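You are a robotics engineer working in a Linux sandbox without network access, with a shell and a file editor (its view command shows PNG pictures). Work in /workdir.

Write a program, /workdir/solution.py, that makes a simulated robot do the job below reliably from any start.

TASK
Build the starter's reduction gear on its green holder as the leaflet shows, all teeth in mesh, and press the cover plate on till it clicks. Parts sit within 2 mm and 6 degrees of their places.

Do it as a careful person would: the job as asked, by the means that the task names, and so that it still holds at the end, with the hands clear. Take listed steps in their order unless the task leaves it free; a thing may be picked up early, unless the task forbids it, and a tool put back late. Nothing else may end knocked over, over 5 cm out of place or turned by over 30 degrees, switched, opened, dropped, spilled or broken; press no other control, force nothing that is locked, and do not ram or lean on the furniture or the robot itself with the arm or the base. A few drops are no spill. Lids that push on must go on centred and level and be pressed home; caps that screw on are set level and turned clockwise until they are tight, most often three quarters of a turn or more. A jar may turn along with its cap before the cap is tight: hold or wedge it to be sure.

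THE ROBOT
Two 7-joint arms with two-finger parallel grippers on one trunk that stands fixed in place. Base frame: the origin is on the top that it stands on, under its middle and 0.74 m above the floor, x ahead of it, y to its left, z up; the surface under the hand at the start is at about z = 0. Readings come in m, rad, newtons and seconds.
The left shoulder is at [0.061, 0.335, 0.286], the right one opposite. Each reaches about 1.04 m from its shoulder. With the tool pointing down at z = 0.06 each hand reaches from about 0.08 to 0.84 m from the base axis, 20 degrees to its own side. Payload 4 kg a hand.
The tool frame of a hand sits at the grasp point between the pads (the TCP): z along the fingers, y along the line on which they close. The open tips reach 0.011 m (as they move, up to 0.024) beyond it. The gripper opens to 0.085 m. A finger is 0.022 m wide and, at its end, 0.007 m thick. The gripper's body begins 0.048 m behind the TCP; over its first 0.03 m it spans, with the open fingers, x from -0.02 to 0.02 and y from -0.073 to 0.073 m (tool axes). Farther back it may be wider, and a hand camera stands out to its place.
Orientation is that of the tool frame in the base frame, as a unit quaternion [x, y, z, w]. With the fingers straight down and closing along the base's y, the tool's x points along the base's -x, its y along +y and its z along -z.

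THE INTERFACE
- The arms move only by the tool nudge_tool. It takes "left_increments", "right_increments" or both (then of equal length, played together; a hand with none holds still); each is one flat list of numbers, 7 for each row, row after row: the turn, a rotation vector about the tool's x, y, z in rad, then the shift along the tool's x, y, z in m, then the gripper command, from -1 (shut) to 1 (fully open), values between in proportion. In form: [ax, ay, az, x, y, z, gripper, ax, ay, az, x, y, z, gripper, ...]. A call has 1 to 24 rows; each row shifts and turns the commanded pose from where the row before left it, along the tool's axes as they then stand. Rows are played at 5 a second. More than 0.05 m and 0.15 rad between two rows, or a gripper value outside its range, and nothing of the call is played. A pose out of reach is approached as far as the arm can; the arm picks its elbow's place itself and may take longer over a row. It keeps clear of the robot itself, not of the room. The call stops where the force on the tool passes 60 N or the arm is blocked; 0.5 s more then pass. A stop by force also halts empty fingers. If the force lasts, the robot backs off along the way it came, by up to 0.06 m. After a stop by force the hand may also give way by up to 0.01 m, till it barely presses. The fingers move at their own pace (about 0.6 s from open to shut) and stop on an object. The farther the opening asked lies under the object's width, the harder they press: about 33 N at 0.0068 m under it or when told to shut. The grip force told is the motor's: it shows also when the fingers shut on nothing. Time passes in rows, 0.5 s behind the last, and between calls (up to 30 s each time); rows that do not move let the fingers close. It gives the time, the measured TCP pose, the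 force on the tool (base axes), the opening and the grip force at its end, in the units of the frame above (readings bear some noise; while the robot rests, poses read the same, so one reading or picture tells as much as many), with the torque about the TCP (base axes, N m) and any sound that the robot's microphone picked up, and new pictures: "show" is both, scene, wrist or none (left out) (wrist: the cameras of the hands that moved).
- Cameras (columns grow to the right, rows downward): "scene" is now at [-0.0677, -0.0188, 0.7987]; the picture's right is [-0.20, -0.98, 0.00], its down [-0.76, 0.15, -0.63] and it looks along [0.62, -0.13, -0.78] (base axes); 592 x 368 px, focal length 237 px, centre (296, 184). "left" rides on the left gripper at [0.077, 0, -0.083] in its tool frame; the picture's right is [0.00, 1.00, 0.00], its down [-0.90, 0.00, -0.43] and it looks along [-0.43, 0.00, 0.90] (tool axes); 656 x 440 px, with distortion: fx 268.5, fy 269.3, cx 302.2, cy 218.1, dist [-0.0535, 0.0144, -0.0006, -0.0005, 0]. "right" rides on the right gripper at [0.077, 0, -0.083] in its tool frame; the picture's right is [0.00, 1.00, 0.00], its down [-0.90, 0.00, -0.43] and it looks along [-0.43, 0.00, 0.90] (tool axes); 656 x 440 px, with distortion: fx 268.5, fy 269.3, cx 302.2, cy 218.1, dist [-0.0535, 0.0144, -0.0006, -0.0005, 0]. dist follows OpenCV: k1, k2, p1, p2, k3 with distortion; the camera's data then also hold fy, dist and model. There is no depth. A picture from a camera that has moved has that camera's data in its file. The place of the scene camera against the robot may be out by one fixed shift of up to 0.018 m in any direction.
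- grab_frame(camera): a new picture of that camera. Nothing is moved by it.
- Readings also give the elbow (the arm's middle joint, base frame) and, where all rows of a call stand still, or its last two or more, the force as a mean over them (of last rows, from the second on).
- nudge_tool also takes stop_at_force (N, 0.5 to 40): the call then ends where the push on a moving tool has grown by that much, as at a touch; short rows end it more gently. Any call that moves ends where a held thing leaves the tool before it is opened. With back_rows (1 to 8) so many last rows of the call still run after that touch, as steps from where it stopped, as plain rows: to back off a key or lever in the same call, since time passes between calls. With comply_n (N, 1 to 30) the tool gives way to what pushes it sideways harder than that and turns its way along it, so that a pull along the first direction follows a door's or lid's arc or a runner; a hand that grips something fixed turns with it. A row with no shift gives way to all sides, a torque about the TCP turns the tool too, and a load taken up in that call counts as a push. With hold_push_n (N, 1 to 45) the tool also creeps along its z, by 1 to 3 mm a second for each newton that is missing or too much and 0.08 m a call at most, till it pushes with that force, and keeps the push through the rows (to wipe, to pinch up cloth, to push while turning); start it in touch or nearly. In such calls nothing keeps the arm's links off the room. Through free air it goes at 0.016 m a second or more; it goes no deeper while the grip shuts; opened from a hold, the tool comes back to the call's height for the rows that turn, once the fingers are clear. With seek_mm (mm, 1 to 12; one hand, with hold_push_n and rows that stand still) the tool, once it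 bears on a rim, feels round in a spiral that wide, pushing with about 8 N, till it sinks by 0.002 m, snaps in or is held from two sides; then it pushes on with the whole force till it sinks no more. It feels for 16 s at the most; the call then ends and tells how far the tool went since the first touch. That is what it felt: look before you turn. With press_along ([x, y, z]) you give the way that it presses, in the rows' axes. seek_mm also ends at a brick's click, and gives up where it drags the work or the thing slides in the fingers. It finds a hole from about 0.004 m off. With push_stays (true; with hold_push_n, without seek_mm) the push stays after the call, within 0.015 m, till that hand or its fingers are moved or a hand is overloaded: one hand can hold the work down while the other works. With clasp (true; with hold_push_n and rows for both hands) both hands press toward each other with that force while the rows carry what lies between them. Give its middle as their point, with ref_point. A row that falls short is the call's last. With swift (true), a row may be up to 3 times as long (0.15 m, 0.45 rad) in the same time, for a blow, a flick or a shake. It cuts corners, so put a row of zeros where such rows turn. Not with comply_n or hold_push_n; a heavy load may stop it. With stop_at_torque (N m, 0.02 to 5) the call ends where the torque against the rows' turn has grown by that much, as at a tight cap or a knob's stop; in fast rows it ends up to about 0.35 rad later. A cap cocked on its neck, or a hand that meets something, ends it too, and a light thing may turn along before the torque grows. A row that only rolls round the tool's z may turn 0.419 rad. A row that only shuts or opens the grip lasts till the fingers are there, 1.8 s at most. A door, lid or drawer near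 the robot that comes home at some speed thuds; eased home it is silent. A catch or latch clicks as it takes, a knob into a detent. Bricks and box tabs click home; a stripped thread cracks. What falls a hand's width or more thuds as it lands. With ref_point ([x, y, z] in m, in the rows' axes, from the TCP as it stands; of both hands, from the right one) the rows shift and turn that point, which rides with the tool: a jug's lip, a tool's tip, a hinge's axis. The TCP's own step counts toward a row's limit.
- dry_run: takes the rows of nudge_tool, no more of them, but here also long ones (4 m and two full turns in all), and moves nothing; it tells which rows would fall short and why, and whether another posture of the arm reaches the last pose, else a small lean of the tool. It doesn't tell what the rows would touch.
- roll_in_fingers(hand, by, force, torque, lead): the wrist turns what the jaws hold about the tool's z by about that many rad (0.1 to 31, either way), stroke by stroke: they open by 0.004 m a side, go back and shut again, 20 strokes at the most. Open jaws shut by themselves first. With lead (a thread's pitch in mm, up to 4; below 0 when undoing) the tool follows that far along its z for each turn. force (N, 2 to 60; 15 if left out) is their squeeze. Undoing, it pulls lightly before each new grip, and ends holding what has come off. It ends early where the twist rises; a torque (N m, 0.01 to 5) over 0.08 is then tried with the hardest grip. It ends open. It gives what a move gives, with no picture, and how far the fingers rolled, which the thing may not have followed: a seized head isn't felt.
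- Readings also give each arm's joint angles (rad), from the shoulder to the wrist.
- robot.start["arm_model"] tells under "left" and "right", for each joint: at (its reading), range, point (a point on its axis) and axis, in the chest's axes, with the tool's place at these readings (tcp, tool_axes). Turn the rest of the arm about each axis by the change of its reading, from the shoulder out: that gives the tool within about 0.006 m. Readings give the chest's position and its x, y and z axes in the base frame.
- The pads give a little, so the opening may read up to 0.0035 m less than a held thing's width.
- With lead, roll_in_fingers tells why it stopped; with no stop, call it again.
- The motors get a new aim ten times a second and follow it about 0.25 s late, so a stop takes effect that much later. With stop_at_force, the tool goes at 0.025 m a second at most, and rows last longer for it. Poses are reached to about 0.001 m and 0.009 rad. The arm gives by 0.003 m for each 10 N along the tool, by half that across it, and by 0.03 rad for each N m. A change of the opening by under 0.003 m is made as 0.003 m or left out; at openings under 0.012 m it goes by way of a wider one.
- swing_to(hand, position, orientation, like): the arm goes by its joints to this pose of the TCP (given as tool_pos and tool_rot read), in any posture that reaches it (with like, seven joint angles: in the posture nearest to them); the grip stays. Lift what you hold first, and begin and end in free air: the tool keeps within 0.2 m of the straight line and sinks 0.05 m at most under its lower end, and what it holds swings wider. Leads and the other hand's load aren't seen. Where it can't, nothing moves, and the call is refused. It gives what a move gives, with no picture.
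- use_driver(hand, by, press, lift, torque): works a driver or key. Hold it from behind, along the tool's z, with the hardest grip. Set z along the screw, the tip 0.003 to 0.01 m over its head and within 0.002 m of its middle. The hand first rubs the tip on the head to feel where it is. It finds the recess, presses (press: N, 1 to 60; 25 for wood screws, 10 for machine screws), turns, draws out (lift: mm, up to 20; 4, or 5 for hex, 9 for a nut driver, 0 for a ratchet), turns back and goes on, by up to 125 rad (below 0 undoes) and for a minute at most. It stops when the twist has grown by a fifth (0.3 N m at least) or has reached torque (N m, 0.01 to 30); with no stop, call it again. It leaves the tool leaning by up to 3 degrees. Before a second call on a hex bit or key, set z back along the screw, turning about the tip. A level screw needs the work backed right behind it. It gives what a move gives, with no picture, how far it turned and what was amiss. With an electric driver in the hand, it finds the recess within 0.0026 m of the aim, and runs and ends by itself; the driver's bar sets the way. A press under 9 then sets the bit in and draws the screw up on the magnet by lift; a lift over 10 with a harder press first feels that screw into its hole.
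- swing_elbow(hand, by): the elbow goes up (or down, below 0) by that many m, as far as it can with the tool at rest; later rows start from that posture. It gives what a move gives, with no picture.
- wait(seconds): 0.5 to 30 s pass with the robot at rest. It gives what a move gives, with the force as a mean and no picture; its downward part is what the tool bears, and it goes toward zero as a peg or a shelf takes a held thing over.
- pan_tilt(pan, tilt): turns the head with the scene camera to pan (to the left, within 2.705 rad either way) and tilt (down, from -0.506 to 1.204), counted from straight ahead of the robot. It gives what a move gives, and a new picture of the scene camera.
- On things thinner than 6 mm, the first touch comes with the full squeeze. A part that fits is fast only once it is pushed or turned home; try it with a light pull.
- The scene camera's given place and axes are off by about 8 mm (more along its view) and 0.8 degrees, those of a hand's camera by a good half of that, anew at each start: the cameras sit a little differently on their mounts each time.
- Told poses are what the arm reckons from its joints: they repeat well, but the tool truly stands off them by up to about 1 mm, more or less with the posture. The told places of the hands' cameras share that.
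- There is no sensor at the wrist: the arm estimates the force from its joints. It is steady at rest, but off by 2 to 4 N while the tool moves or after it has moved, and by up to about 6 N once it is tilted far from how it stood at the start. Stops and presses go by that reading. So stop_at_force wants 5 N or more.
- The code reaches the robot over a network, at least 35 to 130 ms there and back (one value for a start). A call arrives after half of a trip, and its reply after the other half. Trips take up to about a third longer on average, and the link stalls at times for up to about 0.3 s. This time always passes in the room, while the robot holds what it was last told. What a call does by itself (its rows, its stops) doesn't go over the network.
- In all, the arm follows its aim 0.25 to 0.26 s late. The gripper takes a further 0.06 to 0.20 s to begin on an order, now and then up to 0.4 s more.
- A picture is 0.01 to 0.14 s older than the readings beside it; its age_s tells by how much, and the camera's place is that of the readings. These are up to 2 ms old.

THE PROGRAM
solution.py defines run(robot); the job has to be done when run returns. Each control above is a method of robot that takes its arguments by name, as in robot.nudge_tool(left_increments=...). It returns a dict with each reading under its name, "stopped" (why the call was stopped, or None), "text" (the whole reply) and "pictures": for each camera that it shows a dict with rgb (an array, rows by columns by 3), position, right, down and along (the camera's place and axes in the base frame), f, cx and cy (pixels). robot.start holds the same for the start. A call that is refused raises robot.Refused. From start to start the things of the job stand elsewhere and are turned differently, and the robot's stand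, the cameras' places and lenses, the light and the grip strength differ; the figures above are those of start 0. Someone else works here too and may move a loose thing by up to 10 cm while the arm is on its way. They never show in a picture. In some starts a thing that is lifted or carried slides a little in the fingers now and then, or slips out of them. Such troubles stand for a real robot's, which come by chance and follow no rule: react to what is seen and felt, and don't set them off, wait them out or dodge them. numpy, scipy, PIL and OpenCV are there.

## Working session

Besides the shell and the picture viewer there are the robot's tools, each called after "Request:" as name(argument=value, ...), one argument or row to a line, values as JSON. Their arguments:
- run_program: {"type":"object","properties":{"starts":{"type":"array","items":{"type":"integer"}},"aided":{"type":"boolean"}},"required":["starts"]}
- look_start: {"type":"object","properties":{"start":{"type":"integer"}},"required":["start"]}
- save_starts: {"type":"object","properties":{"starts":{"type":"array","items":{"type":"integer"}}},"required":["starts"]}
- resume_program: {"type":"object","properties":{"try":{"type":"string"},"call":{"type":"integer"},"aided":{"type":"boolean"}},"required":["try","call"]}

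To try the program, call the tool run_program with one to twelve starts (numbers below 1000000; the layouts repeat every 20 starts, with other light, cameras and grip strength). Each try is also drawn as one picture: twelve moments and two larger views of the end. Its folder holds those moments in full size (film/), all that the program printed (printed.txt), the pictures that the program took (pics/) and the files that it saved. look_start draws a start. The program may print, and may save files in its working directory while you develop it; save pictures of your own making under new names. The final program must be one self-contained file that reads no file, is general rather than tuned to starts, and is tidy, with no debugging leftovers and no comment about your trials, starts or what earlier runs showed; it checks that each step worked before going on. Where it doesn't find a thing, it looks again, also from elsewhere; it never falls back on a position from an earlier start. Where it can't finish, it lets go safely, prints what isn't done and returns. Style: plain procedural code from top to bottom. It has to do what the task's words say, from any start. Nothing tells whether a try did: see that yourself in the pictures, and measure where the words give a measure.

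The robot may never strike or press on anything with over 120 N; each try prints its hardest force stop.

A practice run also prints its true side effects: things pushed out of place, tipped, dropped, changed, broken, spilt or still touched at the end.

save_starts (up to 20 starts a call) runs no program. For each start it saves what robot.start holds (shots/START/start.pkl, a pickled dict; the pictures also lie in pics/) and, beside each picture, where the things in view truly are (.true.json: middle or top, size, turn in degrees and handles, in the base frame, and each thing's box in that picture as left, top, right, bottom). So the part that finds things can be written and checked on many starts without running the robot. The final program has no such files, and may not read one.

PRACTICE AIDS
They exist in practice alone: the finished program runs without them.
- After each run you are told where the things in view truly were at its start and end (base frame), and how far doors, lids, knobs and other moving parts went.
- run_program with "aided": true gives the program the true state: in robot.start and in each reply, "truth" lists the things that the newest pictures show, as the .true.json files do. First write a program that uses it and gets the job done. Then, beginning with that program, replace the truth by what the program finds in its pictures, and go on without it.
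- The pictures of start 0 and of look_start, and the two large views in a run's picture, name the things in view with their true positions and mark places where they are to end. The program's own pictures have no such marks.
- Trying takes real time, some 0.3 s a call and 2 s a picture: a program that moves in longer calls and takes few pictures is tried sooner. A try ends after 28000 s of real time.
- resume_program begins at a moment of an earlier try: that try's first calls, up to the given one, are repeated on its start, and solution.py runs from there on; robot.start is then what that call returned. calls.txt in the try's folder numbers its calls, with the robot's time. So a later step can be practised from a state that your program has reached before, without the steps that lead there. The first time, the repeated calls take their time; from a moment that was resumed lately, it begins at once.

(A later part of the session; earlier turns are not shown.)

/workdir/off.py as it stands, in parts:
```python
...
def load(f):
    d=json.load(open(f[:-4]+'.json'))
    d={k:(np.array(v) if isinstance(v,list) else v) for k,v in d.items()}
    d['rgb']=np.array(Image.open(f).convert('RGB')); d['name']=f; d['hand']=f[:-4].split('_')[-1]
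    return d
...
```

```bash
cd /workdir && cat src/60_pick.py src/70_seat.py src/90_run.py dev/log.py
```

```text
# ---------------------------------------------------------------- picking a part up

SPARE = 12.0  # how much wider than a part the fingers open to take it


def lean_of(matrix):
    return math.acos(np.clip(matrix[2, 2], -1, 1))


def grasp_options(thing):
    """The ways (detour, cost, hand, pose) to close on the thing without touching anything else, the best first.

    The detour is 0 if the part can go straight into the gear, 1 if it has first to be stood on the table,
    and 2 if it has first to be laid somewhere else.
    """
    shape, points, options = thing['form'], obstacles(thing), []
    for x, y, z, yaw in shape['grips']:
        for lean in (0, 0.3, -0.3, 0.6, -0.6, 0.8, -0.8):
            grasp = frame([x, y, z, yaw, lean]) @ frame([-4 * np.sign(lean), 0, tip_reach(shape['width']) - shape['bite']])
            slant = lean_of(np.linalg.inv(frame(shape['origin'])) @ grasp)
            detour = 0 if slant < PARTS[shape['kind']]['lean'] else 1 if slant < 0.9 else 2
            q = place_of(frame(thing['place']) @ grasp)
            costs = {hand: strain(hand, wound(hand, q)) for hand in HANDS}
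            if min(costs.values()) >= 10:
                continue
            gap = room([q, raised(q, 40)], shape['width'] + SPARE, points)
            for hand, cost in costs.items():
                if cost < 10 and gap > 1.5:
                    cost += abs(lean) + 2 * slant + max(0, 10 - gap) / 4 + 0.7 * (hand != state['at work'])
                    options.append((detour, cost + 0.1 * abs(wound(hand, q)[3] - state['aim'][hand][3]), hand, wound(hand, q)))
    return sorted(options, key=lambda option: option[:2])


def choose_grasp(thing):
    """The hand, its pose and the detour of the best grasp that an arm reaches, or None."""
    options = grasp_options(thing)
    for detour, hand in dict.fromkeys((option[0], option[2]) for option in options):
        take_turn(hand)
        for q in [option[3] for option in options if option[0] == detour and option[2] == hand][:20]:
            if reachable(hand, route(hand, q, SKY)):
                return hand, q, detour
    return None


def revisit(thing, view):
    """Strikes the thing off the list, and lists the nearest of its kind that a close picture shows there instead."""
    state['loose'] = [other for other in state['loose'] if other is not thing]
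    kind = thing['form']['kind']
    others = [other for other in state['loose'] if other['form']['kind'] != kind and other['sure'] > 0.8]
    found = [seen for seen in (search(kind, [view], thing['place'], 130) if view else ())
             if seen['sure'] > 0.62 and not listed(seen, others)]
    if not found:
        return None
    seen = min(found, key=lambda seen: np.linalg.norm(seen['place'][:2] - thing['place'][:2]))
    if kind == 'planet':
        seen['place'][3] = tooth_angle(view, seen['place'])
    state['loose'] = [other for other in state['loose'] if not listed(other, [seen])] + [seen]
    return seen


def holds(hand):
    return state['held'] is not None and abs(opening(hand) - state['held']['form']['width']) < 2


def withdraw(hand, width, z=SKY):
    """Opens the fingers this far and draws them straight up."""
    set_fingers(hand, width)
    state['held'] = None
    move(hand, [at_height(state['aim'][hand], max(z, state['aim'][hand][2] + 20))], step=25)


def carrying_height(hand):
    load = moved(load_points(), frame(state['aim'][hand]))
    return max(SKY, 122 + state['aim'][hand][2] - load[:, 2].min())


def grasp(hand, q, thing, above):
    """Comes down over the thing, makes sure that it still lies there, closes on it and lifts it."""
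    shape = thing['form']
    relation = np.linalg.inv(frame(thing['place'])) @ frame(q)
    state['width'][hand] = shape['width'] + SPARE
    hover = raised(q, shape['bite'] + 14)
    if not (go(hand, at_height(q, max(hover[2] + 5, 120)), but=thing)
            and move(hand, [hover], step=15, show='wrist', stop_at_force=12)):
        return withdraw(hand, state['width'][hand])
    close = picture(hand)
    place, sure = refine(shape, [close], thing['place'])
    if sure < 0.4 or np.abs(place_of(frame(place) @ relation) - q)[:2].max() > 3:
        return withdraw(hand, state['width'][hand])
    thing['place'], _ = refine(shape, [above, close], thing['place'])
    target = place_of(frame(thing['place']) @ relation)
    q = np.r_[target[:3], nearest(target[3], q[3]), target[4:]]
    move(hand, [at_height(q, hover[2]), q], step=5, stop_at_force=9)
    if measured(hand)[2] > q[2] + 2.5:
        return withdraw(hand, state['width'][hand])
    set_fingers(hand, max(0.0, shape['width'] - 8))
    miss = place_of(np.linalg.inv(frame(measured(hand))) @ frame(q))
    state['held'] = {'form': shape, 'place': place_of(frame(miss * pose(1, 0, 1, 0, 1, 0)) @ np.linalg.inv(relation))}
    if not holds(hand):
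        return withdraw(hand, shape['width'] + SPARE)
    state['loose'] = [other for other in state['loose'] if other is not thing]
    move(hand, [raised(q, 8)], step=4)
    return move(hand, [at_height(q, carrying_height(hand))], step=25)


def fetch(kind):
    """Finds a part of this kind and lifts it. Gives the hand and the detour, or None."""
    if not any(thing['form']['kind'] == kind for thing in state['loose']):
        take_stock()
    thing = max((thing for thing in state['loose'] if thing['form']['kind'] == kind), key=promise, default=None)
    plan = thing and choose_grasp(thing)
    for _ in range(4):
        if thing is None:
            return None
        hand = state['at work']
        state['width'][hand] = OPEN
        above = look_down(hand, thing['place'], (plan[1] if plan else state['aim'][hand])[3])
        expected, thing = thing['place'], revisit(thing, above)
        plan = thing and choose_grasp(thing)
        if plan and plan[0] == hand and np.linalg.norm(thing['place'][:2] - expected[:2]) < 25:
            grasp(hand, plan[1], thing, above)
            if state['held']:
                return hand, plan[2]
    state['loose'] = [other for other in state['loose'] if other is not thing]
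    return None


def put_down(hand):
    """Sets the held part on a free patch of the table, standing if the hand can lean so far."""
    held, points, options = state['held'], obstacles(), []
    kind, floor = held['form']['kind'], floor_of(hand)
    spots = [by_holder(x, y) for x in range(-190, 101, 35) for y in range(-280, 281, 35)]
    gaps = [np.linalg.norm(points[points[:, 2] < SKY, :2] - xy, axis=1).min() for xy in spots]
    size = np.abs(held['form']['outline'][:, :2]).max()
    rests = [(held['form'], frame(held['place']))]
    if kind not in ('carrier', 'sun'):
        rests.insert(0, (STANDING[kind], frame(held['place']) @ frame(held['form']['origin'])))
    for rank, (shape, relation) in enumerate(rests):
        for xy, gap in zip(spots, gaps):
            for yaw in np.arange(0, TURN, TURN / 8) if gap > size + 25 else ():
                q = wound(hand, place_of(frame([*xy, floor, yaw]) @ np.linalg.inv(relation)))
                q = raised(q, floor - moved(load_points(), frame(q))[:, 2].min())
                cost = strain(hand, q) + strain(hand, wound(hand, pose(*xy, 30))) + max(0, size + 80 - gap) / 30
                options.append((cost + 5 * rank + 0.2 * abs(q[3] - state['aim'][hand][3]), q, shape, pose(*xy, floor, yaw)))
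    for _, q, shape, place in sorted(options, key=lambda option: option[0])[:40]:
        if (room([q], held['form']['width'] + SPARE, points) > 3 and reachable(hand, route(hand, q, SKY))
                and go(hand, raised(q, 40), carrying_height(hand))):
            move(hand, [raised(q, 6)], step=10, stop_at_force=9)
            move(hand, [raised(q, -1)], step=2, stop_at_force=6)
            state['loose'].append({'form': shape, 'place': place, 'sure': 1.0})
            break
        if not holds(hand):
            break
    withdraw(hand, held['form']['width'] + SPARE)


# ---------------------------------------------------------------- putting a part into the gear

def carrier_outline():
    """The carrier's top in the gear, with the bushes that are on it by now."""
    pins = [turned(PIN, k * TURN / 3) for k in range(3)]
    bushes = [turned(placed(BUSH, [18.75, 0, 66]), k * TURN / 3) for k in range(built('bush'))]
    return placed(np.vstack(pins + bushes + [arc(3.3, 66, 12)]), [0, 0, PARTS['carrier']['seat']])


def see_gear(hand, kind, yaw):
    """Looks down on the gear, and notes where its axis and the carrier's pins are. Gives the picture, or None."""
    view = look_down(hand, state['holder'], yaw, carrying_height(hand))
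    if view is None:
        return None
    outline = placed(CASE_RIM, [0, 0, PARTS['case']['seat']]) if built('case') else HOLDER
    guess = state['holder seen by'].get(hand, state['holder'])
    state['axis'], sure = fit(lambda place: [(view, placed(outline, place))], guess, [2, 2, 0.2, 0.03])
    if kind in ('bush', 'planet'):
        centre, top = state['axis'][:3], carrier_outline()
        yaws = state['pin'] + np.arange(-TURN / 6, TURN / 6, 0.02)
        score, best, _ = match([view], [flattened(placed(top, [0, 0, centre[2], yaw]), view, centre, 90) for yaw in yaws],
                               centre, 30, 0.3)
        place, _ = fit(lambda place: [(view, placed(top, place))], [*centre, yaws[best[100, 100]]], [0.3, 0.3, 0.1, 0.05])
        state['pin'] = place[3]
    return view if sure > 0.4 else None


def homes(kind):
    """The places, all alike, in which the next part of this kind is at home."""
    axis, ear = state['axis'], state['axis'][3]
    pocket, pin = (first + built(kind) * TURN / 3 for first in (ear + TURN / 2, state['pin']))
    meshed = pin - (48 * (pin - ear - TURN / 2) - TURN / 2) / 18
    out, yaw, count = {'case': ((0, 0), ear, 1), 'damper': (polar(42.95, pocket), pocket, 2),
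                       'ring': ((0, 0), pocket, 3), 'bush': (polar(18.75, pin), 0, 18),
                       'planet': (polar(18.75, pin), meshed, 18)}.get(kind, ((0, 0), 0, 18))
    return [pose(*(axis[:2] + out), axis[2] + PARTS[kind]['seat'], yaw + k * TURN / count) for k in range(count)]


def seat_options(hand, kind):
    """Pairs of a home and the hand's pose that brings the held part there, the handiest first."""
    relation = frame(state['held']['place']) @ frame(state['held']['form']['origin'])
    options = [(home, wound(hand, place_of(frame(home) @ np.linalg.inv(relation)))) for home in homes(kind)]
    return sorted(options, key=lambda option: strain(hand, option[1]) + 0.2 * abs(option[1][3] - state['aim'][hand][3]))


def insert(hand, kind, q):
    """Lowers the held part, feeling for its hole if need be, as far as the fingers can go with it."""
    part, width = PARTS[kind], state['held']['form']['width']
    drop = part['drop']
    if kind != 'case':
        drop = max(drop, state['axis'][2] + RIM + 1 - hand_points(q, width)[:, 2].min())
    lead = load_points()[np.argmin(moved(load_points(), frame(q))[:, 2])]
    for attempt in range(3):
        hover = raised(q, part['entry'] + 4)
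        move(hand, [hover], step=20)
        trim(hand, hover, 0.45, lead)
        if move(hand, [raised(q, drop)], step=2, stop_at_force=6):
            return True
        if not holds(hand):
            return False
        bear_down(hand, 8, seek_mm=3 + attempt)
        if measured(hand)[2] < q[2] + drop + 2:
            return True
        move(hand, [raised(state['aim'][hand], 20)], step=20)
        if kind == 'sun':
            q = q + pose(0, 0, 0, 0.2)
    return False


def click_on(hand, q):
    """Presses the held cover down till it clicks."""
    move(hand, [raised(q, -3)], step=2, stop_at_force=6)
    state['heard'] = ''
    for force in (15, 25, 35, 45):
        bear_down(hand, force)
        if 'snap' in state['heard']:
            return True
    return False


def press_home(hand, kind, home):
    """Presses the part down with the finger tips, and tells whether its top has come down to where it should be."""
    part = PARTS[kind]
    q = pose(*home[:2], state['axis'][2] + part['top'] + tip_reach(part['tips']), state['aim'][hand][3])
    state['width'][hand] = part['tips']
    move(hand, [at_height(q, state['aim'][hand][2])])
    move(hand, [raised(q, 12)], step=8, stop_at_force=8)
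    move(hand, [raised(q, -4)], step=2, stop_at_force=7)
    if measured(hand)[2] > q[2] + 1.5:
        bear_down(hand, 15)
    down = measured(hand)[2] < q[2] + 1.5
    withdraw(hand, part['tips'])
    return down


def seat(hand, kind):
    """Puts the held part into the gear, and tells whether it is home."""
    shape = state['held']['form']
    view = see_gear(hand, kind, seat_options(hand, kind)[0][1][3])
    if view is None or not holds(hand):
        return False
    follow_load(view)
    for home, q in seat_options(hand, kind):
        if reachable(hand, route(hand, raised(q, PARTS[kind]['drop']), SKY)) and go(
                hand, raised(q, PARTS[kind]['entry'] + 20), carrying_height(hand)):
            break
    else:
        return False
    if not insert(hand, kind, q) or kind == 'cover' and not click_on(hand, q):
        return False
    withdraw(hand, shape['width'] + 7, state['aim'][hand][2] + 25)
    if kind != 'cover' and not press_home(hand, kind, home):
        return False
    state['built'].append({'form': STANDING[kind], 'place': home})
    return True


def follow_load(view):
    pass


def build_in(kind):
    """Gets the next part of this kind into the gear, trying anew where that fails."""
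    for _ in range(8):
        fetched = fetch(kind)
        if fetched is None:
            continue
        hand, detour = fetched
        if holds(hand) and not detour and seat(hand, kind):
            return True
        if holds(hand):
            move(hand, [at_height(state['aim'][hand], max(state['aim'][hand][2], carrying_height(hand)))], step=25)
            put_down(hand)
        else:
            withdraw(hand, OPEN)
    return False


# ---------------------------------------------------------------- the job

def begin(robot):
    state.clear()
    state.update({'robot': robot, 'reply': robot.start, 'heard': '', 'mount': {}, 'holder seen by': {}, 'at work': None,
                  'loose': [], 'built': [], 'held': None, 'pin': 0.0})
    state['aim'] = {hand: measured(hand) for hand in HANDS}
    state['width'] = {hand: OPEN for hand in HANDS}


def run(robot):
    begin(robot)
    if not find_holder():
        print('Not done: the green holder is nowhere to be seen, so no part is built in.')
        return
    take_stock()
    state['axis'] = state['holder']
    steps = [kind for kind, part in PARTS.items() for _ in range(part['count'])]
    while steps and build_in(steps[0]):
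        steps.pop(0)
    if state['at work']:
        park(state['at work'])
    print('Not done, still to be built in: ' + ', '.join(steps) if steps else 'The gear is built and its cover clicked on.')


import pickle,time,sys,traceback
np.set_printoptions(suppress=True,precision=2,linewidth=200)
LOG=open('log.txt','w'); VIEWS=[]; CALLS=[0]; T0=time.time()
def log(*a): print(f"[{CALLS[0]} {state['reply'].get('time',0):.0f}s]",*a,file=LOG,flush=True)
def fmt(q): return '('+' '.join(f'{x:.1f}' for x in q[:3])+' | '+' '.join(f'{x:.3f}' for x in q[3:])+')'
class Counted:
    def __init__(s,r): s.r=r; s.start=r.start; s.Refused=r.Refused
    def __getattr__(s,n):
        f=getattr(s.r,n)
        def g(**k):
            CALLS[0]+=1
            r=f(**k)
            if n=='dry_run' and 'every row is in reach' not in r['text']: log('DRY',r['text'][:200].replace('\n',' '))
            return r
        return g
def wrap(name,after):
    f=globals()[name]
    def g(*a,**k):
        r=f(*a,**k); after(r,*a,**k); return r
    globals()[name]=g
def a_play(r,hand,path,**o):
    m=measured(hand); e=m-path[-1]; rp=state['reply']
    if r or o.get('hold_push_n') or o.get('stop_at_force') or np.abs(e)[:3].max()>2.5 or np.abs(e)[3:].max()>0.03:
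        log('  ',sys._getframe(2).f_code.co_name,sys._getframe(3).f_code.co_name,hand[0],fmt(m),'e',fmt(e),'F',rp[hand+'_ft_force'],'w %.1f'%opening(hand),{k:v for k,v in o.items() if k not in('show','press_along')},(r or '')[11:90],rp.get('heard',''))
    elif rp.get('heard'): log('  HEARD',rp['heard'])
wrap('play',a_play)
def a_picture(v,c):
    if c=='scene': return
    v['truth']=state['reply'].get('truth'); v['n']=CALLS[0]
    d={k:x for k,x in v.items() if k not in('tones','tints','clear','past_fingers','rgb')}
    d.update(png=cv2.imencode('.png',v['rgb'])[1],who=[sys._getframe(i).f_code.co_name for i in range(2,6)],held=state.get('held') and (FORMS.index(next(f for f in FORMS if f is state['held']['form'])) if 0 else [f is state['held']['form'] for f in FORMS].index(True),state['held']['place']),built=len(state['built']))
    VIEWS.append(d)
wrap('picture',a_picture)
def name(t): return t['form']['kind']+('' if t['form'] is STANDING[t['form']['kind']] else '-lying')
def snap():
    ix=lambda t:dict(t,form=[f is t['form'] for f in FORMS].index(True))
    d={k:v for k,v in state.items() if k not in('robot','reply','loose','built','held')}
    d.update(loose=[ix(t) for t in state['loose']],built=[ix(t) for t in state['built']],held=state['held'] and ix(state['held']),calls=CALLS[0])
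    pickle.dump(d,open(f'state{CALLS[0]:04d}.pkl','wb'))
def a_stock(r):
    log('STOCK',state['holder seen by'],state.get('block'),state['leaflet']); log('  ',' '.join(f"{name(t)}({t['place'][0]:.0f},{t['place'][1]:.0f}){t['sure']:.2f}" for t in state['loose'])); snap()
wrap('take_stock',a_stock)
wrap('revisit',lambda r,t,v:log(' revisit',name(t),fmt(t['place']),'->',r and (name(r),fmt(r['place']),round(r['sure'],2))))
wrap('choose_grasp',lambda r,t:log(' choose',name(t),r and (r[0],fmt(r[1]),r[2])))
wrap('refine',lambda r,sh,V,p:sys._getframe(2).f_code.co_name=='grasp' and log('  refine',len(V),fmt(r[0]-p),round(r[1],2)))
wrap('grasp',lambda r,h,q,t,a:log(' grasp',r,'w %.1f'%opening(h),state['held'] and fmt(state['held']['place'])))
wrap('see_gear',lambda r,h,k,y:log(' gear',r is not None,fmt(state['axis']),'pin %.3f'%state['pin']))
wrap('insert',lambda r,h,k,q:log(' insert',r,fmt(measured(h)-q)))
wrap('put_down',lambda r,h:log(' PUT DOWN'))
wrap('press_home',lambda r,h,k,home:log(' press',r))
def a_build(r,k): log('BUILT',k,r,'real %.0f'%(time.time()-T0)); snap()
wrap('build_in',a_build)
def a_follow(r,v):
    h=state['held']; sh=h['form']; v=dict(v,clear=v['past_fingers'])
    p,s=fit(lambda p:[(v,placed(placed(sh['outline'],p),v['tool']))],h['place'],[2,2,2,0.05,0.05,0.05])
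    log('  inhand',fmt(p-h['place']),round(s,2))
wrap('follow_load',a_follow)
_run=run
def run(robot):
    try: _run(Counted(robot))
    except Exception: log(traceback.format_exc()); raise
    finally: pickle.dump(VIEWS,open('views.pkl','wb'))
```

```bash
cd /workdir && cat src/30_vision.py src/35_room.py src/40_holder.py
```

```text
# ---------------------------------------------------------------- pictures

def picture(camera):
    """The newest picture of a camera, with the place from which it was taken."""
    view = dict(state['reply']['pictures'][camera], camera=camera)
    u, _, v = np.linalg.svd(np.stack([view['right'], view['down'], view['along']], axis=1))
    view['told'] = u @ v
    view['tones'] = cv2.GaussianBlur(16 * np.sqrt(view['rgb'].astype(np.float32) + 8), (0, 0), 0.6)
    if camera == 'scene':
        view.update(eye=np.array(view['position']) * 1000, axes=view['told'], fy=view['f'], dist=np.zeros(5),
                    clear=np.ones(view['rgb'].shape[:2], np.uint8))
        return view
    view.update(tool=measured(camera), width=opening(camera))
    return tinted(masked(mounted(view, state['mount'].get(camera))))


def mounted(view, mount):
    """The view with the camera's mount (a shift from the grasp point and a small turn) applied."""
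    if mount is None:
        mount = np.r_[(np.array(view['position']) * 1000 - view['tool'][:3]) @ view['told'], 0, 0, 0]
    return dict(view, mount=mount, eye=view['tool'][:3] + view['told'] @ mount[:3],
                axes=view['told'] @ Rotation.from_rotvec(mount[3:]).as_matrix())


def project(view, points):
    q = (points - view['eye']) @ view['axes']
    depth = np.maximum(q[..., 2], 0.45 * np.linalg.norm(q, axis=-1))
    x, y = q[..., 0] / depth, q[..., 1] / depth
    k1, k2, p1, p2, k3 = view['dist']
    r2 = x * x + y * y
    scale = 1 + r2 * (k1 + r2 * (k2 + r2 * k3))
    return np.stack([view['cx'] + view['f'] * (x * scale + 2 * p1 * x * y + p2 * (r2 + 2 * x * x)),
                     view['cy'] + view['fy'] * (y * scale + p1 * (r2 + 2 * y * y) + 2 * p2 * x * y)], axis=-1)


def in_base(outline, tool):
    turn = axes_of(tool)
    return np.c_[outline[:, :3] @ turn.T + tool[:3], outline[:, 3:] @ turn.T]


def masked(view):
    """Marks the pixels that the hand's own fingers, and what they hold, leave clear."""
    tip, half = tip_reach(view['width']), view['width'] / 2
    blocks = [[(x, side * y, z) for x in (-wide, wide) for y, z in corners] for side in (-1, 1) for wide, corners in (
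        (11.5, [(half, tip + 0.5), (half + 8, tip + 0.5), (half, tip - 38), (half + 13, tip - 38)]),
        (20, [(half, tip - 39), (half + 28, tip - 39), (73, -70), (8, -70)]))]
    blocks.append([(x, y, z) for x in (-25, 25) for y in (-38, 38) for z in (-48, -75)])
    clear = np.ones(view['rgb'].shape[:2], np.uint8)
    for block in blocks:
        pixels = project(view, np.array(block) @ axes_of(view['tool']).T + view['tool'][:3])
        cv2.fillConvexPoly(clear, cv2.convexHull(np.round(pixels).astype(np.int32)), 0)
    open_view = clear.copy()
    if state.get('held'):
        pixels = project(view, moved(load_points(), frame(view['tool'])))
        cv2.fillConvexPoly(clear, cv2.convexHull(np.round(pixels).astype(np.int32)), 0)
    return dict(view, clear=clear, past_fingers=open_view)


def sample(image, pixels, how=cv2.INTER_LINEAR):
    pixels = np.asarray(pixels, np.float32)
    if pixels.ndim == 2:
        return sample(image, pixels[None], how)[0]
    return cv2.remap(image, pixels[..., 0], pixels[..., 1], how)


def find_edges(view, outline, reach):
    """For each point of the outline: the nearby edge in the picture, its normal, and how distinct it is."""
    pixels = project(view, outline[:, :3])
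    along = project(view, outline[:, :3] + 0.1 * outline[:, 3:]) - pixels
    along /= np.linalg.norm(along, axis=1, keepdims=True) + 1e-9
    normal = along[:, ::-1] * [1, -1]
    steps = np.arange(-reach - 0.75, reach + 0.8, 0.25)
    across = pixels[:, None] + steps[:, None] * normal[:, None]
    profile = sum(sample(view['tones'], across + shift * along[:, None], cv2.INTER_CUBIC) for shift in (-0.8, 0, 0.8))
    slope = np.linalg.norm(profile[:, 4:] - profile[:, :-4], axis=2) / 3
    steps = steps[3:-3]
    peaks = (slope[:, 1:-1] >= slope[:, 2:]) & (slope[:, 1:-1] > slope[:, :-2])
    best = np.argmax(peaks * slope[:, 1:-1] * np.exp(-(steps / reach) ** 2), axis=1)
    each = np.arange(len(best))
    a, b, c = (slope[each, best + k] for k in range(3))
    offset = steps[best] + 0.25 * np.clip(0.5 * (a - c) / np.minimum(a - 2 * b + c, -1e-6), -1, 1)
    seen = sample(view['clear'], across[:, [0, -1]], cv2.INTER_NEAREST).min(axis=1) > 0
    return pixels + offset[:, None] * normal, normal, seen * peaks[each, best] * np.clip(b / 12, 0, 1), seen


def fit(scene, guess, spread, reaches=(3, 2, 1.5, 1.5)):
    """Adjusts the numbers till the outlines of scene(numbers), pairs of view and outline, lie on edges.

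    The spread says how far each number may be from its guess. Gives the numbers, and the share of
    the outlines in sight that found its edges.
    """
    guess, spread = np.array(guess, float), np.array(spread, float)
    shift = np.zeros(len(guess))

    def misses(shift):
        pairs = scene(guess + shift * spread)
        return np.concatenate([np.sum((project(view, outline[:, :3]) - pixels) * normal, axis=1)
                               for (view, outline), (pixels, normal, _, _) in zip(pairs, found)])

    def softened(shift):
        miss = 4 * weights * misses(shift) / reach
        return np.r_[reach / 4 * np.sign(miss) * np.sqrt(np.log1p(miss * miss)), 0.3 * shift]

    for reach in reaches:
        found = [find_edges(view, outline, reach) for view, outline in scene(guess + shift * spread)]
        weights = np.concatenate([edges[2] for edges in found])
        shift = least_squares(softened, shift, max_nfev=6).x
    in_sight = sum(edges[3].sum() for edges in found)
    return guess + shift * spread, np.sum(weights * np.exp(-misses(shift) ** 2)) / max(in_sight, 0.3 * len(weights))


def overhead(view, centre, half, z, cell, layer='tones'):
    """The level z of the picture as seen from above (x along the rows), and how well each cell is seen."""
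    steps = np.arange(-half, half + cell / 2, cell)
    x, y = np.meshgrid(centre[0] + steps, centre[1] + steps, indexing='ij')
    points = np.stack([x, y, np.full_like(x, z)], axis=-1)
    pixels = project(view, points)
    steep = (view['eye'][2] - z) / np.linalg.norm(points - view['eye'], axis=-1)
    ahead = (points - view['eye']) @ view['axes'][:, 2] > 0.5 * np.linalg.norm(points - view['eye'], axis=-1)
    seen = sample(cv2.erode(view['clear'], np.ones((7, 7), np.uint8), borderValue=0), pixels, cv2.INTER_NEAREST)
    return sample(view[layer], pixels), (seen * ahead * np.maximum(steep - 0.55, 0)).astype(np.float32), points


def tinted(view):
    """Adds each pixel's warmth, greenness and lightness, counted from those of the table about it."""
    red, green, blue = np.moveaxis(2 * np.log(view['tones']), -1, 0)
    tints = np.stack([red - blue, green - (red + blue) / 2, green], axis=-1)
    image, weight, _ = overhead(dict(view, tints=tints), view['eye'], 250, 0, 6, 'tints')
    table = image[(weight > 0) & (image[..., 0] > 0.15) & (image[..., 0] < 0.72) & (image[..., 1] < 0.1)]
    tints -= np.median(table, axis=0) if len(table) else np.float32([0.43, 0.03, 10.4])
    coarse = tints[::4, ::4]
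    bare = (np.abs(coarse) < [0.17, 0.04, 0.5]).all(axis=2).astype(np.float32)
    drift = cv2.GaussianBlur(coarse * bare[..., None], (0, 0), 12) / (cv2.GaussianBlur(bare, (0, 0), 12) + 0.03)[..., None]
    return dict(view, tints=tints - cv2.resize(drift, tints.shape[1::-1]))


def grain(image):
    """Edges as vectors that turn twice as fast as the edge does, of length 1 where it is distinct."""
    gx, gy = (cv2.Sobel(image, cv2.CV_32F, *order, scale=0.125) for order in ((0, 1), (1, 0)))
    xx, yy, xy = (gx * gx).sum(axis=2), (gy * gy).sum(axis=2), (gx * gy).sum(axis=2)
    return np.stack([xx - yy, 2 * xy], axis=-1) / (xx + yy + 25)[..., None]


def stencil(outline, cell):
    """The outline drawn on cells, in three layers: the two of its grain, and the plain count."""
    half = math.ceil(np.abs(outline[:, :2]).max() / cell) + 2
    kernel = np.zeros((2 * half + 1, 2 * half + 1, 3), np.float32)
    where = np.round(outline[:, :2] / cell).astype(int) + half
    tx, ty = outline[:, 3], outline[:, 4]
    np.add.at(kernel, (where[:, 0], where[:, 1]), np.c_[ty * ty - tx * tx, -2 * tx * ty, np.ones(len(outline))])
    return kernel / len(outline)


def match(views, outlines, centre, half, cell):
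    """How well the best of the outlines, all on one level, fits at each cell round the centre, and which that is."""
    total = weights = 0
    for view in views:
        image, weight, points = overhead(view, centre, half, outlines[0][0, 2], cell)
        total, weights = total + grain(image) * weight[..., None], weights + weight
    field = total / np.maximum(weights, 0.05)[..., None]
    scores = [sum(cv2.filter2D(field[..., k], -1, kernel[..., k], borderType=cv2.BORDER_CONSTANT) for k in range(2))
              for kernel in (stencil(outline, cell) for outline in outlines)]
    return np.max(scores, axis=0), np.argmax(scores, axis=0), points


def peak(score):
    return np.unravel_index(np.argmax(score), score.shape)


def best_cells(score, apart, least, count):
    top = score >= cv2.dilate(score, np.ones((2 * apart + 1, 2 * apart + 1), np.uint8))
    cells = np.argwhere(top & (score > least))
    return [tuple(cell) for cell in cells[np.argsort(-score[tuple(cells.T)])[:count]]]


# ---------------------------------------------------------------- keeping clear of things

def surface(thing):
    return moved(BODY[thing['form']['kind']], frame(thing['place']) @ frame(thing['form']['origin']))


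def obstacles(but=None):
    fixed = [moved(BODY[name], frame(state[at])) for name, at in
             (('holder', 'holder'), ('wall', 'holder'), ('leaflet', 'leaflet'), ('block', 'block')) if at in state]
    things = [surface(thing) for thing in state['loose'] + state['built'] if thing is not but]
    return np.vstack([BODY['robot'], *fixed, *things])


def hand_points(q, width):
    corners = [(box[i, 0], box[j, 1], box[k, 2]) for box in gripper_boxes(width) for i, j, k in np.ndindex(2, 2, 2)]
    return np.array(corners) @ axes_of(q).T + q[:3]


def room(poses, width, points, load=None):
    """The least gap between the points and the hand, with the points of its load, at any of the poses."""
    boxes = gripper_boxes(width)
    if load is not None:
        load = load @ FINGERS_DOWN
        boxes = np.concatenate([boxes, [[load.min(axis=0), load.max(axis=0)]]])
    least = 100.0
    for q in poses:
        near = (points[np.linalg.norm(points[:, :2] - q[:2], axis=1) < 150 + 330 * np.hypot(*q[4:])] - q[:3]) @ axes_of(q)
        gaps = np.maximum(np.maximum(boxes[:, :1] - near, near - boxes[:, 1:]), 0)
        least = min(least, np.linalg.norm(gaps, axis=2).min(initial=100), 10 * hand_points(q, width)[:, 2].min() - 10)
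    return least


def load_points():
    """The held part's surface in the hand's axes, or None."""
    return state['held'] and surface(state['held'])


def wound(hand, q):
    return np.r_[q[:3], nearest(q[3], middle_yaw(hand, q)), q[4:]]


def strain(hand, q):
    """How awkward the pose is for the arm: 0 in the middle of its range, 10 or more beyond it."""
    wrist = q[:3] - 310 * axes_of(q)[:, 2]
    stretch = np.linalg.norm(wrist - np.r_[SHOULDER[hand], 286])
    twist = abs(q[3] - middle_yaw(hand, q))
    if not 225 < stretch < 740 or twist > 3.0:
        return 10.0
    return max(0, 300 - stretch) / 40 + max(0, stretch - 600) / 60 + 2 * max(0, twist - 1.9) + 0.05 * twist


def go(hand, goal, height=SKY, but=None, show='none'):
    """Takes the hand to the goal by way of that height, if the way is free and in reach."""
    way = route(hand, goal, height)
    if strain(hand, goal) >= 10:
        return False
    free = room(stations(way[0], way[1:], 30, 0.3), state['width'][hand], obstacles(but), load_points()) > 1
    return free and reachable(hand, way) and move(hand, way, show=show)


def park(hand):
    """Swings the arm as far to its own side as there is room."""
    for turn in np.arange(TURN / 4, -1.6, -0.3):
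        xy = SHOULDER[hand] + polar(280, state['holder'][3] + SIDE[hand] * turn)
        if go(hand, pose(*xy, 330, middle_yaw(hand, xy) - SIDE[hand] * 1.9), 330):
            return


def take_turn(hand):
    """Gets the other arm out of the way of this one."""
    if state['at work'] != hand:
        park(OTHER[hand])
    state['at work'] = hand


# ---------------------------------------------------------------- the holder and the cameras' mounts

def spot_holder(view, centre, half):
    """The holder's place (x, y, z, yaw, pitch, roll) in one picture, and how sure that is."""
    image, weight, points = overhead(view, centre, half, 30, 4)
    green = (image[..., 1] - image[..., 0] > 0.06 * image[..., 1]) & (image[..., 1] > image[..., 2]) & (weight > 0)
    amount = cv2.GaussianBlur(green.astype(np.float32), (0, 0), 9)
    if amount.max() < 0.45:
        return None, 0.0
    score, _, points = match([view], [np.vstack([arc(30, 62, 90), arc(17, 62, 50)])], points[peak(amount)], 90, 1.5)
    near, yaws = points[peak(score)], np.arange(0, TURN, 0.04)
    score, best, points = match([view], [turned(oblong(-50, 75, 60, 6, 60, 2), yaw) for yaw in yaws], near, 120, 1.5)
    cell = peak(score * (np.linalg.norm(points[..., :2] - near[:2], axis=-1) < 5))
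    return fit(lambda place: [(view, placed(HOLDER, place))], [*points[cell][:2], 0, yaws[best[cell]], 0, 0],
               [5, 5, 5, 0.05, 0.01, 0.01], (5, 3, 2, 1.5))


def calibrate(hand, views):
    """Finds how the hand's camera sits, from pictures of the holder and of the hand's own fingers."""
    spotted = [(view, *spot_holder(view, state['holder'], 120)) for view in views]
    spotted = [(view, project(view, placed(HOLDER, place)[:, :3])) for view, place, sure in spotted if sure > 0.5]
    if len(spotted) < 4:
        return False
    guess = np.r_[np.mean([view['mount'] for view, _ in spotted], axis=0), state['holder'][:4]]
    spread = np.array([6, 6, 6, 0.012, 0.012, 0.012, 30, 30, 2, 0.1])

    def misses(shift):
        numbers = guess + shift * spread
        points = placed(HOLDER, numbers[6:])[:, :3]
        return np.concatenate([0.2 * (project(mounted(view, numbers[:6]), points) - pixels).ravel()
                               for view, pixels in spotted] + [shift])

    def scene(numbers, fingers):
        pairs, outline = [], placed(HOLDER, numbers[6:])
        for view, _ in spotted:
            view = mounted(view, numbers[:6])
            pairs.append((view, outline))
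            if fingers:
                pairs.append((dict(view, clear=np.ones_like(view['clear'])), in_base(FINGERS, view['tool'])))
        return pairs

    numbers = guess + least_squares(misses, np.zeros(10), loss='soft_l1').x * spread
    numbers, _ = fit(lambda numbers: scene(numbers, False), numbers, spread * [1, 1, 1, 1, 1, 1, 1, 1, 0.01, 1])
    numbers, sure = fit(lambda numbers: scene(numbers, True), numbers, spread, (4, 3, 2, 1.5))
    if sure < 0.5:
        return False
    state['mount'][hand], state['holder seen by'][hand] = numbers[:6], numbers[6:]
    return True
```

```bash
cd /workdir && cat src/45_search.py src/50_survey.py; cat lib.py
```

```text
# ---------------------------------------------------------------- finding things in pictures

def tint_shares(views, tints, centre, half, z, cell):
    """For each cell of the level round the centre: how much the views agree that it has each of the tints."""
    total = weights = 0
    for view in views:
        masks = np.dstack([cv2.inRange(view['tints'], *tint) for tint in tints]).astype(np.float32) / 255
        image, weight, points = overhead(dict(view, masks=masks), centre, half, z, cell, 'masks')
        total, weights = total + np.moveaxis(np.atleast_3d(image), 2, 0) * weight ** 2, weights + weight ** 2
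    return total / np.maximum(weights, 0.002), points


def along(share, outline, cell):
    return cv2.filter2D(share, -1, stencil(outline, cell)[..., 2], borderType=cv2.BORDER_CONSTANT)


def find_leaflet(views):
    """Notes the middle of the leaflet's foot: a long line with white behind it and none before it."""
    (share,), points = tint_shares(views, [GREY], by_holder(190, 0), 340, 0, 2.5)
    near = np.linalg.norm(points[..., :2] - by_holder(190, 0), axis=-1) < 120
    best = 0.5
    for yaw in state['holder'][3] + np.arange(-0.2, 0.2, 0.02):
        behind, before = (along(share, turned(edge((x, -210, 0), (x, 210, 0), 200), yaw), 2.5) for x in (4, -4))
        score = (behind - before) * near
        if score.max() > best:
            best, state['leaflet'] = score.max(), np.r_[points[peak(score)], yaw]


def find_block(views):
    """Notes the place of the wooden block that holds the sun gear."""
    yaws, centre = np.arange(0, TURN / 2, 0.04), by_holder(-80, 0)
    score, best, points = match(views, [turned(BLOCK, yaw) for yaw in yaws], centre, 500, 2)
    (wood,), _ = tint_shares(views, [WOOD], centre, 500, 63, 2)
    score = score * (along(wood, arc(22, 0, 60), 2) > 0.5)
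    if score.max() > 0.42:
        state['block'] = np.r_[points[peak(score)][:2], 0, yaws[best[peak(score)]]]


def may_stand(shape, xy):
    """Whether such a part could be at this spot: off the holder and the leaflet, and the sun only in its block."""
    x, y, _ = moved(np.r_[xy, 0], np.linalg.inv(frame(state['leaflet'])))
    if shape is STANDING['sun'] and np.linalg.norm(state.get('block', xy)[:2] - xy) > 160:
        return False
    return np.linalg.norm(xy - state['holder'][:2]) > 54 and x < (0 if abs(y) < 230 else 150)


def patches(shape, views, centre, half):
    """Spots where the form's tint lies on wood as it would on the part, each with how much so, the likeliest first."""
    cell = 1.5 if half < 200 else 2.0
    (share, wood), points = tint_shares(views, [shape['tint'], WOOD], centre, half, shape['level'], cell)
    face, around = np.vstack([arc(radius, 0, 90) for radius in shape['face']]), arc(shape['around'], 0, 90)
    score = (along(share, face, cell) - along(share, around, cell)) * np.minimum(2 * along(wood, around, cell), 1)
    cells = best_cells(score, round(min(shape['around'], 30) / cell), 0.3, 80)
    return [(score[cell], points[cell][:2]) for cell in cells if may_stand(shape, points[cell][:2])][:12]


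def sharpest(views, point):
    """The view that shows the point best, or None."""
    seeing = [view for view in views if overhead(view, point, 12, point[2], 12)[1].min() > 0]
    return min(seeing, key=lambda view: view['eye'][2] + 2 * np.linalg.norm(view['eye'][:2] - point[:2]), default=None)


def flattened(outline, view, near, level):
    """The outline, if it stood near that spot, as the view throws it on the level."""
    scale = (view['eye'][2] - level) / (view['eye'][2] - outline[:, 2:3])
    under = view['eye'][:2] - near[:2]
    return np.c_[under + (outline[:, :2] - under) * scale, np.full(len(outline), level), outline[:, 3:]]


def refine(shape, views, place):
    spread = [3, 3, 0.2 + 20 * shape['tilt'], 0.1, shape['tilt'], shape['tilt']]
    return fit(lambda place: [(view, placed(shape['outline'], place)) for view in views], place, spread)


def pin_down(shape, view, near):
    """The form's place close to a spot, and how well its outline fits there."""
    floor, size = floor_of(view['camera']), np.abs(shape['outline'][:, :2]).max()
    cell, slack = min(max(size / 40, 0.5), 1.3), 4 + size / 2
    yaws = np.arange(0, shape['period'] or 0.01, min(0.12, 2 * cell / size))
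    outlines = [flattened(placed(shape['outline'], [0, 0, floor, yaw]), view, near, shape['level'] + floor) for yaw in yaws]
    score, best, points = match([view], outlines, near, 1.2 * size + slack, cell)
    score = score * (np.linalg.norm(points[..., :2] - near, axis=-1) < slack)
    return max((refine(shape, [view], pose(*points[cell][:2], floor, yaws[best[cell]]))
                for cell in best_cells(score, 1, 0.7 * score.max() - 0.01, 3)), key=lambda found: found[1])


def search(kind, views, centre, half):
    """The things of this kind that the views show round the centre, the surest first."""
    found = []
    for shape in FORMS:
        for share, near in patches(shape, views, centre, half) if shape['kind'] == kind else ():
            view = sharpest(views, np.r_[near, shape['level']])
            if view and sum(thing['sure'] > 0.84 for thing in found) < PARTS[kind]['count']:
                place, sure = pin_down(shape, view, near)
                found.append({'form': shape, 'place': place, 'sure': sure * min(1, share / 0.75) ** 0.5})
    found.sort(key=lambda thing: -thing['sure'])
    return [thing for k, thing in enumerate(found) if thing['sure'] > 0.45 and not listed(thing, found[:k])]


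def listed(thing, things):
    return any(np.linalg.norm(other['place'][:2] - thing['place'][:2]) < 11 for other in things)


def tooth_angle(view, place):
    """The direction of one of a planet's 18 teeth."""
    circles = np.stack([placed(arc(radius, 11.5, 180), np.r_[place[:3], 0])[:, :3] for radius in (10.4, 10.9, 11.4)])
    shade = sample(view['tones'], project(view, circles), cv2.INTER_CUBIC)[..., 2].mean(axis=0)
    return np.angle(np.sum(shade * np.exp(18j * (np.arange(180) + 0.5) * TURN / 180))) / 18


# ---------------------------------------------------------------- looking about

def by_holder(x, y):
    return moved(np.array([x, y, 0]), frame(state['holder']))[:2]


def floor_of(hand):
    """The table's height as this hand reckons it."""
    return state['holder seen by'].get(hand, state['holder'])[2]


def camera_over(xy, z, yaw):
    """The pose at this height that brings the hand's camera right over the point."""
    return pose(*(xy[:2] + polar(77, yaw)), z, yaw)


def look(hand, q, height=SKY):
    """The picture that the hand's camera takes at the pose, or None if it doesn't get there."""
    return picture(hand) if go(hand, q, height, show='wrist') else None


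def look_down(hand, xy, yaw, z=SKY):
    """A picture of the spot from as nearly straight above as the hand can, best at this yaw."""
    for back, up in ((0, 0), (-40, 0), (50, 0), (-40, 70), (100, 40), (160, 90)):
        for turn in (0, 0.5, -0.5, 1.1, -1.1, 1.8, -1.8, 2.6, -2.6):
            q = wound(hand, camera_over(xy[:2] - polar(back, yaw + turn), z + up, yaw + turn))
            view = strain(hand, q) < 2.2 and look(hand, q, z)
            if view:
                return view
    return None


def find_holder():
    """Looks for the holder in the pictures at hand, then with the head turned this way and that."""
    views = [picture(camera) for camera in state['reply']['pictures']]
    for pan in (0.0, 0.6, -0.6, None):
        place, sure = max((spot_holder(view, (320, 0), 400) for view in views), key=lambda found: found[1])
        if sure > 0.5:
            state['holder'] = np.r_[place[:2], 0, nearest(place[3], 0)]
            state['leaflet'] = np.r_[by_holder(150, 0), state['holder'][2:]]
            return True
        if pan is not None:
            state['reply'] = state['robot'].pan_tilt(pan=pan, tilt=1.0)
            views = [picture('scene')]
    return False


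def survey(hand):
    """Pictures all round the holder and of the hand's side of the table. The first also show the camera's mount."""
    side, middle = SIDE[hand], middle_yaw(hand, state['holder'])
    take_turn(hand)
    views = []
    for turn, z, back in ((-2.3, 265, 30), (-1.5, 140, 0), (-0.8, 265, -30), (0.0, 140, 60), (0.8, 265, 30),
                          (1.6, 140, 0), (2.3, 265, -30)):
        yaw = middle + side * turn
        views.append(look(hand, camera_over(state['holder'][:2] - polar(back, yaw), z, yaw)))
    if hand not in state['mount'] and calibrate(hand, [view for view in views if view]):
        state['holder'] = state['holder seen by'][hand]
    for q in (pose(190, side * 90, 265, side * 2.6), pose(340, side * 330, 265, side * 2.7),
              camera_over(by_holder(40, side * 280), 265, state['holder'][3] + side * TURN / 4)):
        views.append(look(hand, wound(hand, q), 265))
    return [mounted(view, state['mount'][hand]) for view in views if view and hand in state['mount']]


def take_stock():
    """Looks over the whole table and lists the loose things on it."""
    views = [view for hand in sorted(HANDS, key=lambda hand: hand != state['at work']) for view in survey(hand)]
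    if not views:
        return
    find_leaflet(views)
    find_block(views)
    state['loose'] = []
    for kind in sorted(PARTS, key=lambda kind: kind == 'damper'):
        if built(kind) < PARTS[kind]['count']:
            found = [thing for thing in search(kind, views, by_holder(-80, 0), 500) if not listed(thing, state['loose'])]
            state['loose'] += sorted(found, key=promise, reverse=True)[:PARTS[kind]['count'] + 1]


def promise(thing):
    return thing['sure'] - np.linalg.norm(thing['place'][:2] - state['holder'][:2]) / 2500


def built(kind):
    return sum(thing['form']['kind'] == kind for thing in state['built'])


import glob,json,pickle,sys,time
for _f in sorted(glob.glob('/workdir/src/[0-9]*.py')): exec(compile(open(_f).read(),_f,'exec'))
from PIL import Image
np.set_printoptions(suppress=True,precision=2,linewidth=170)
def save(ims,cols=3,name='/workdir/pics/s.png'):
    h=max(i.shape[0] for i in ims); w=max(i.shape[1] for i in ims); S=np.zeros((h*((len(ims)+cols-1)//cols),w*cols,3),np.uint8)
    for i,im in enumerate(ims):
        if im.ndim==2: im=np.repeat(im[...,None],3,2)
        S[(i//cols)*h:(i//cols)*h+im.shape[0],(i%cols)*w:(i%cols)*w+im.shape[1]]=np.clip(im,0,255)
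    Image.fromarray(S).save(name)
def overlay(v,E,n=300,col=(255,0,0),margin=8,text=''):
    uv=project(v,E[:,:3]); c=(uv.max(0)+uv.min(0))/2
    half=(uv.max(0)-uv.min(0)).max()/2+margin; z=n/(2*half)
    im=cv2.warpAffine(v['rgb'],np.array([[z,0,(half-c[0])*z],[0,z,(half-c[1])*z]]),(n,n),flags=cv2.INTER_CUBIC)
    im=(255*(im/255.)**0.75).astype(np.uint8)
    if col:
        for q in (uv+half-c)*z: cv2.circle(im,(int(q[0]*16),int(q[1]*16)),14,col,-1,cv2.LINE_AA,4)
    cv2.putText(im,text,(2,12),0,0.4,(255,255,0),1)
    return im
def start_views(s):
    state.update(reply=pickle.load(open(f'/workdir/shots/{s}/start.pkl','rb')),mount={})
    return [picture(c) for c in ('scene','left','right')]

def load_survey(s,run=None):
    f=sorted(glob.glob(f'/workdir/runs/{run or "*"}_start{s}/survey.pkl'))[-1]
    d=pickle.load(open(f,'rb')); state.update(d)
    for v in d['views']: v['tones']=cv2.GaussianBlur(16*np.sqrt(v['rgb'].astype(np.float32)+8),(0,0),0.6)
    d['views'][:]=[tinted(v) for v in d['views']]
    state['holder']=np.mean(list(d['holder seen by'].values()),axis=0)
    th={}
    for v in d['views']:
        t=v.get('truth') or []
        if isinstance(t,dict): t=[x for l in t.values() for x in (l['things'] if isinstance(l,dict) else l)]
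        for x in t: th[(x['name'],tuple(np.round(np.array(x['centre'])[:2]*100)))]=x
    return d['views'],list(th.values())
def mosaic(V,c=(280,0),half=480,z=0,cell=1.5):
    ims,ws=[],[]
    for v in V:
        im,w,P=overhead(v,c,half,z,cell); ims.append(im); ws.append(w)
    ims=np.array(ims); ws=np.array(ws)**6
    m=(ims*ws[...,None]).sum(0)/(ws.sum(0)[...,None]+1e-12)
    return np.clip(m**2/256-8,0,255)[::-1,::-1].astype(np.uint8).copy()
```

```bash
cd /workdir && sed -n 70,95p runs/022_start0/calls.txt | cut -c1-250; python3 -c "
import pickle
d=pickle.load(open('shots/0/start.pkl','rb'))
for h in ('left','right'):
    print(h); m=d['arm_model'][h]
    print(m if not isinstance(m,dict) else '\n'.join(f'{k}: {v}' for k,v in m.items()))
print([k for k in d])
"
```

```text
70 145.1 s nudge_tool
71 147.5 s nudge_tool
72 148.4 s nudge_tool
73 149.6 s nudge_tool
74 150.1 s dry_run
75 155.5 s nudge_tool
76 157.0 s nudge_tool
77 157.1 s dry_run
78 157.1 s dry_run
79 161.7 s nudge_tool
80 174.0 s dry_run
81 174.1 s dry_run
82 176.0 s nudge_tool
83 177.7 s nudge_tool
84 179.6 s nudge_tool
85 181.4 s nudge_tool
86 182.8 s nudge_tool
87 184.5 s nudge_tool
88 184.6 s dry_run
89 184.7 s dry_run
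90 184.7 s dry_run
91 184.8 s dry_run
92 184.9 s dry_run
93 187.8 s nudge_tool
94 188.0 s dry_run
95 188.1 s dry_run
left
at: [0.26756, 0.43476, -0.44262, 1.4556, 0.18919, 1.29329, 2.41466]
range: [[-3.05433, 3.05433], [-2.19911, 2.19911], [-3.05433, 3.05433], [0.03491, 2.53073], [-3.05433, 3.05433], [-2.04204, 2.04204], [-3.05433, 3.05433]]
point: [[0.06, 0.33, -0.1283], [0.0614, 0.3352, 0.0], [0.1486, 0.3179, 0.1908], [0.2301, 0.2896, 0.3828], [0.3761, 0.1516, 0.3269], [0.4522, 0.0838, 0.2979], [0.4521, 0.0838, 0.1304]]
axis: [[0.0, 0.0, -1.0], [0.2644, 0.9644, 0.0], [0.4061, -0.1114, 0.907], [0.6136, 0.7687, -0.1804], [0.7193, -0.6385, -0.2738], [0.6639, 0.7478, 0.0005], [0.0004, 0.0003, -1.0]]
slides: [False, False, False, False, False, False, False]
tcp: [0.4522, 0.0838, -0.0116]
tool_axes: [[-1.0, -0.0008, -0.0004], [-0.0008, 1.0, 0.0003], [0.0004, 0.0003, -1.0]]
right
at: [-0.71314, 0.56217, -1.35734, 1.53938, 0.55065, 1.48178, 2.48168]
range: [[-3.05433, 3.05433], [-2.19911, 2.19911], [-3.05433, 3.05433], [0.03491, 2.53073], [-3.05433, 3.05433], [-2.04204, 2.04204], [-3.05433, 3.05433]]
point: [[0.06, -0.33, -0.1283], [0.0565, -0.3341, 0.0], [0.1371, -0.4123, 0.178], [0.2188, -0.4812, 0.3593], [0.3798, -0.3494, 0.3447], [0.4631, -0.2846, 0.3355], [0.4634, -0.2842, 0.1681]]
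axis: [[0.0, 0.0, 1.0], [0.6543, 0.7563, 0.0], [-0.4032, 0.3488, -0.8461], [-0.4868, 0.7012, 0.521], [-0.7872, -0.6106, 0.0863], [-0.6129, 0.7901, -0.0003], [-0.0022, -0.0013, 1.0]]
slides: [False, False, False, False, False, False, False]
tcp: [0.4637, -0.2841, 0.026]
tool_axes: [[-1.0, 0.0001, -0.0022], [0.0001, 1.0, 0.0013], [0.0022, 0.0013, -1.0]]
['stopped', 'text', 'time', 'left_tool_pos', 'left_tool_rot', 'left_ft_force', 'left_torque', 'left_width', 'left_finger_force', 'left_joint angles', 'left_elbow', 'right_tool_pos', 'right_tool_rot', 'right_ft_force', 'right_torque', 'right_width', 'right_finger_force', 'right_joint angles', 'right_elbow', 'chest position', 'chest axes', 'head pan, tilt', 'pictures', 'arm_model']
```

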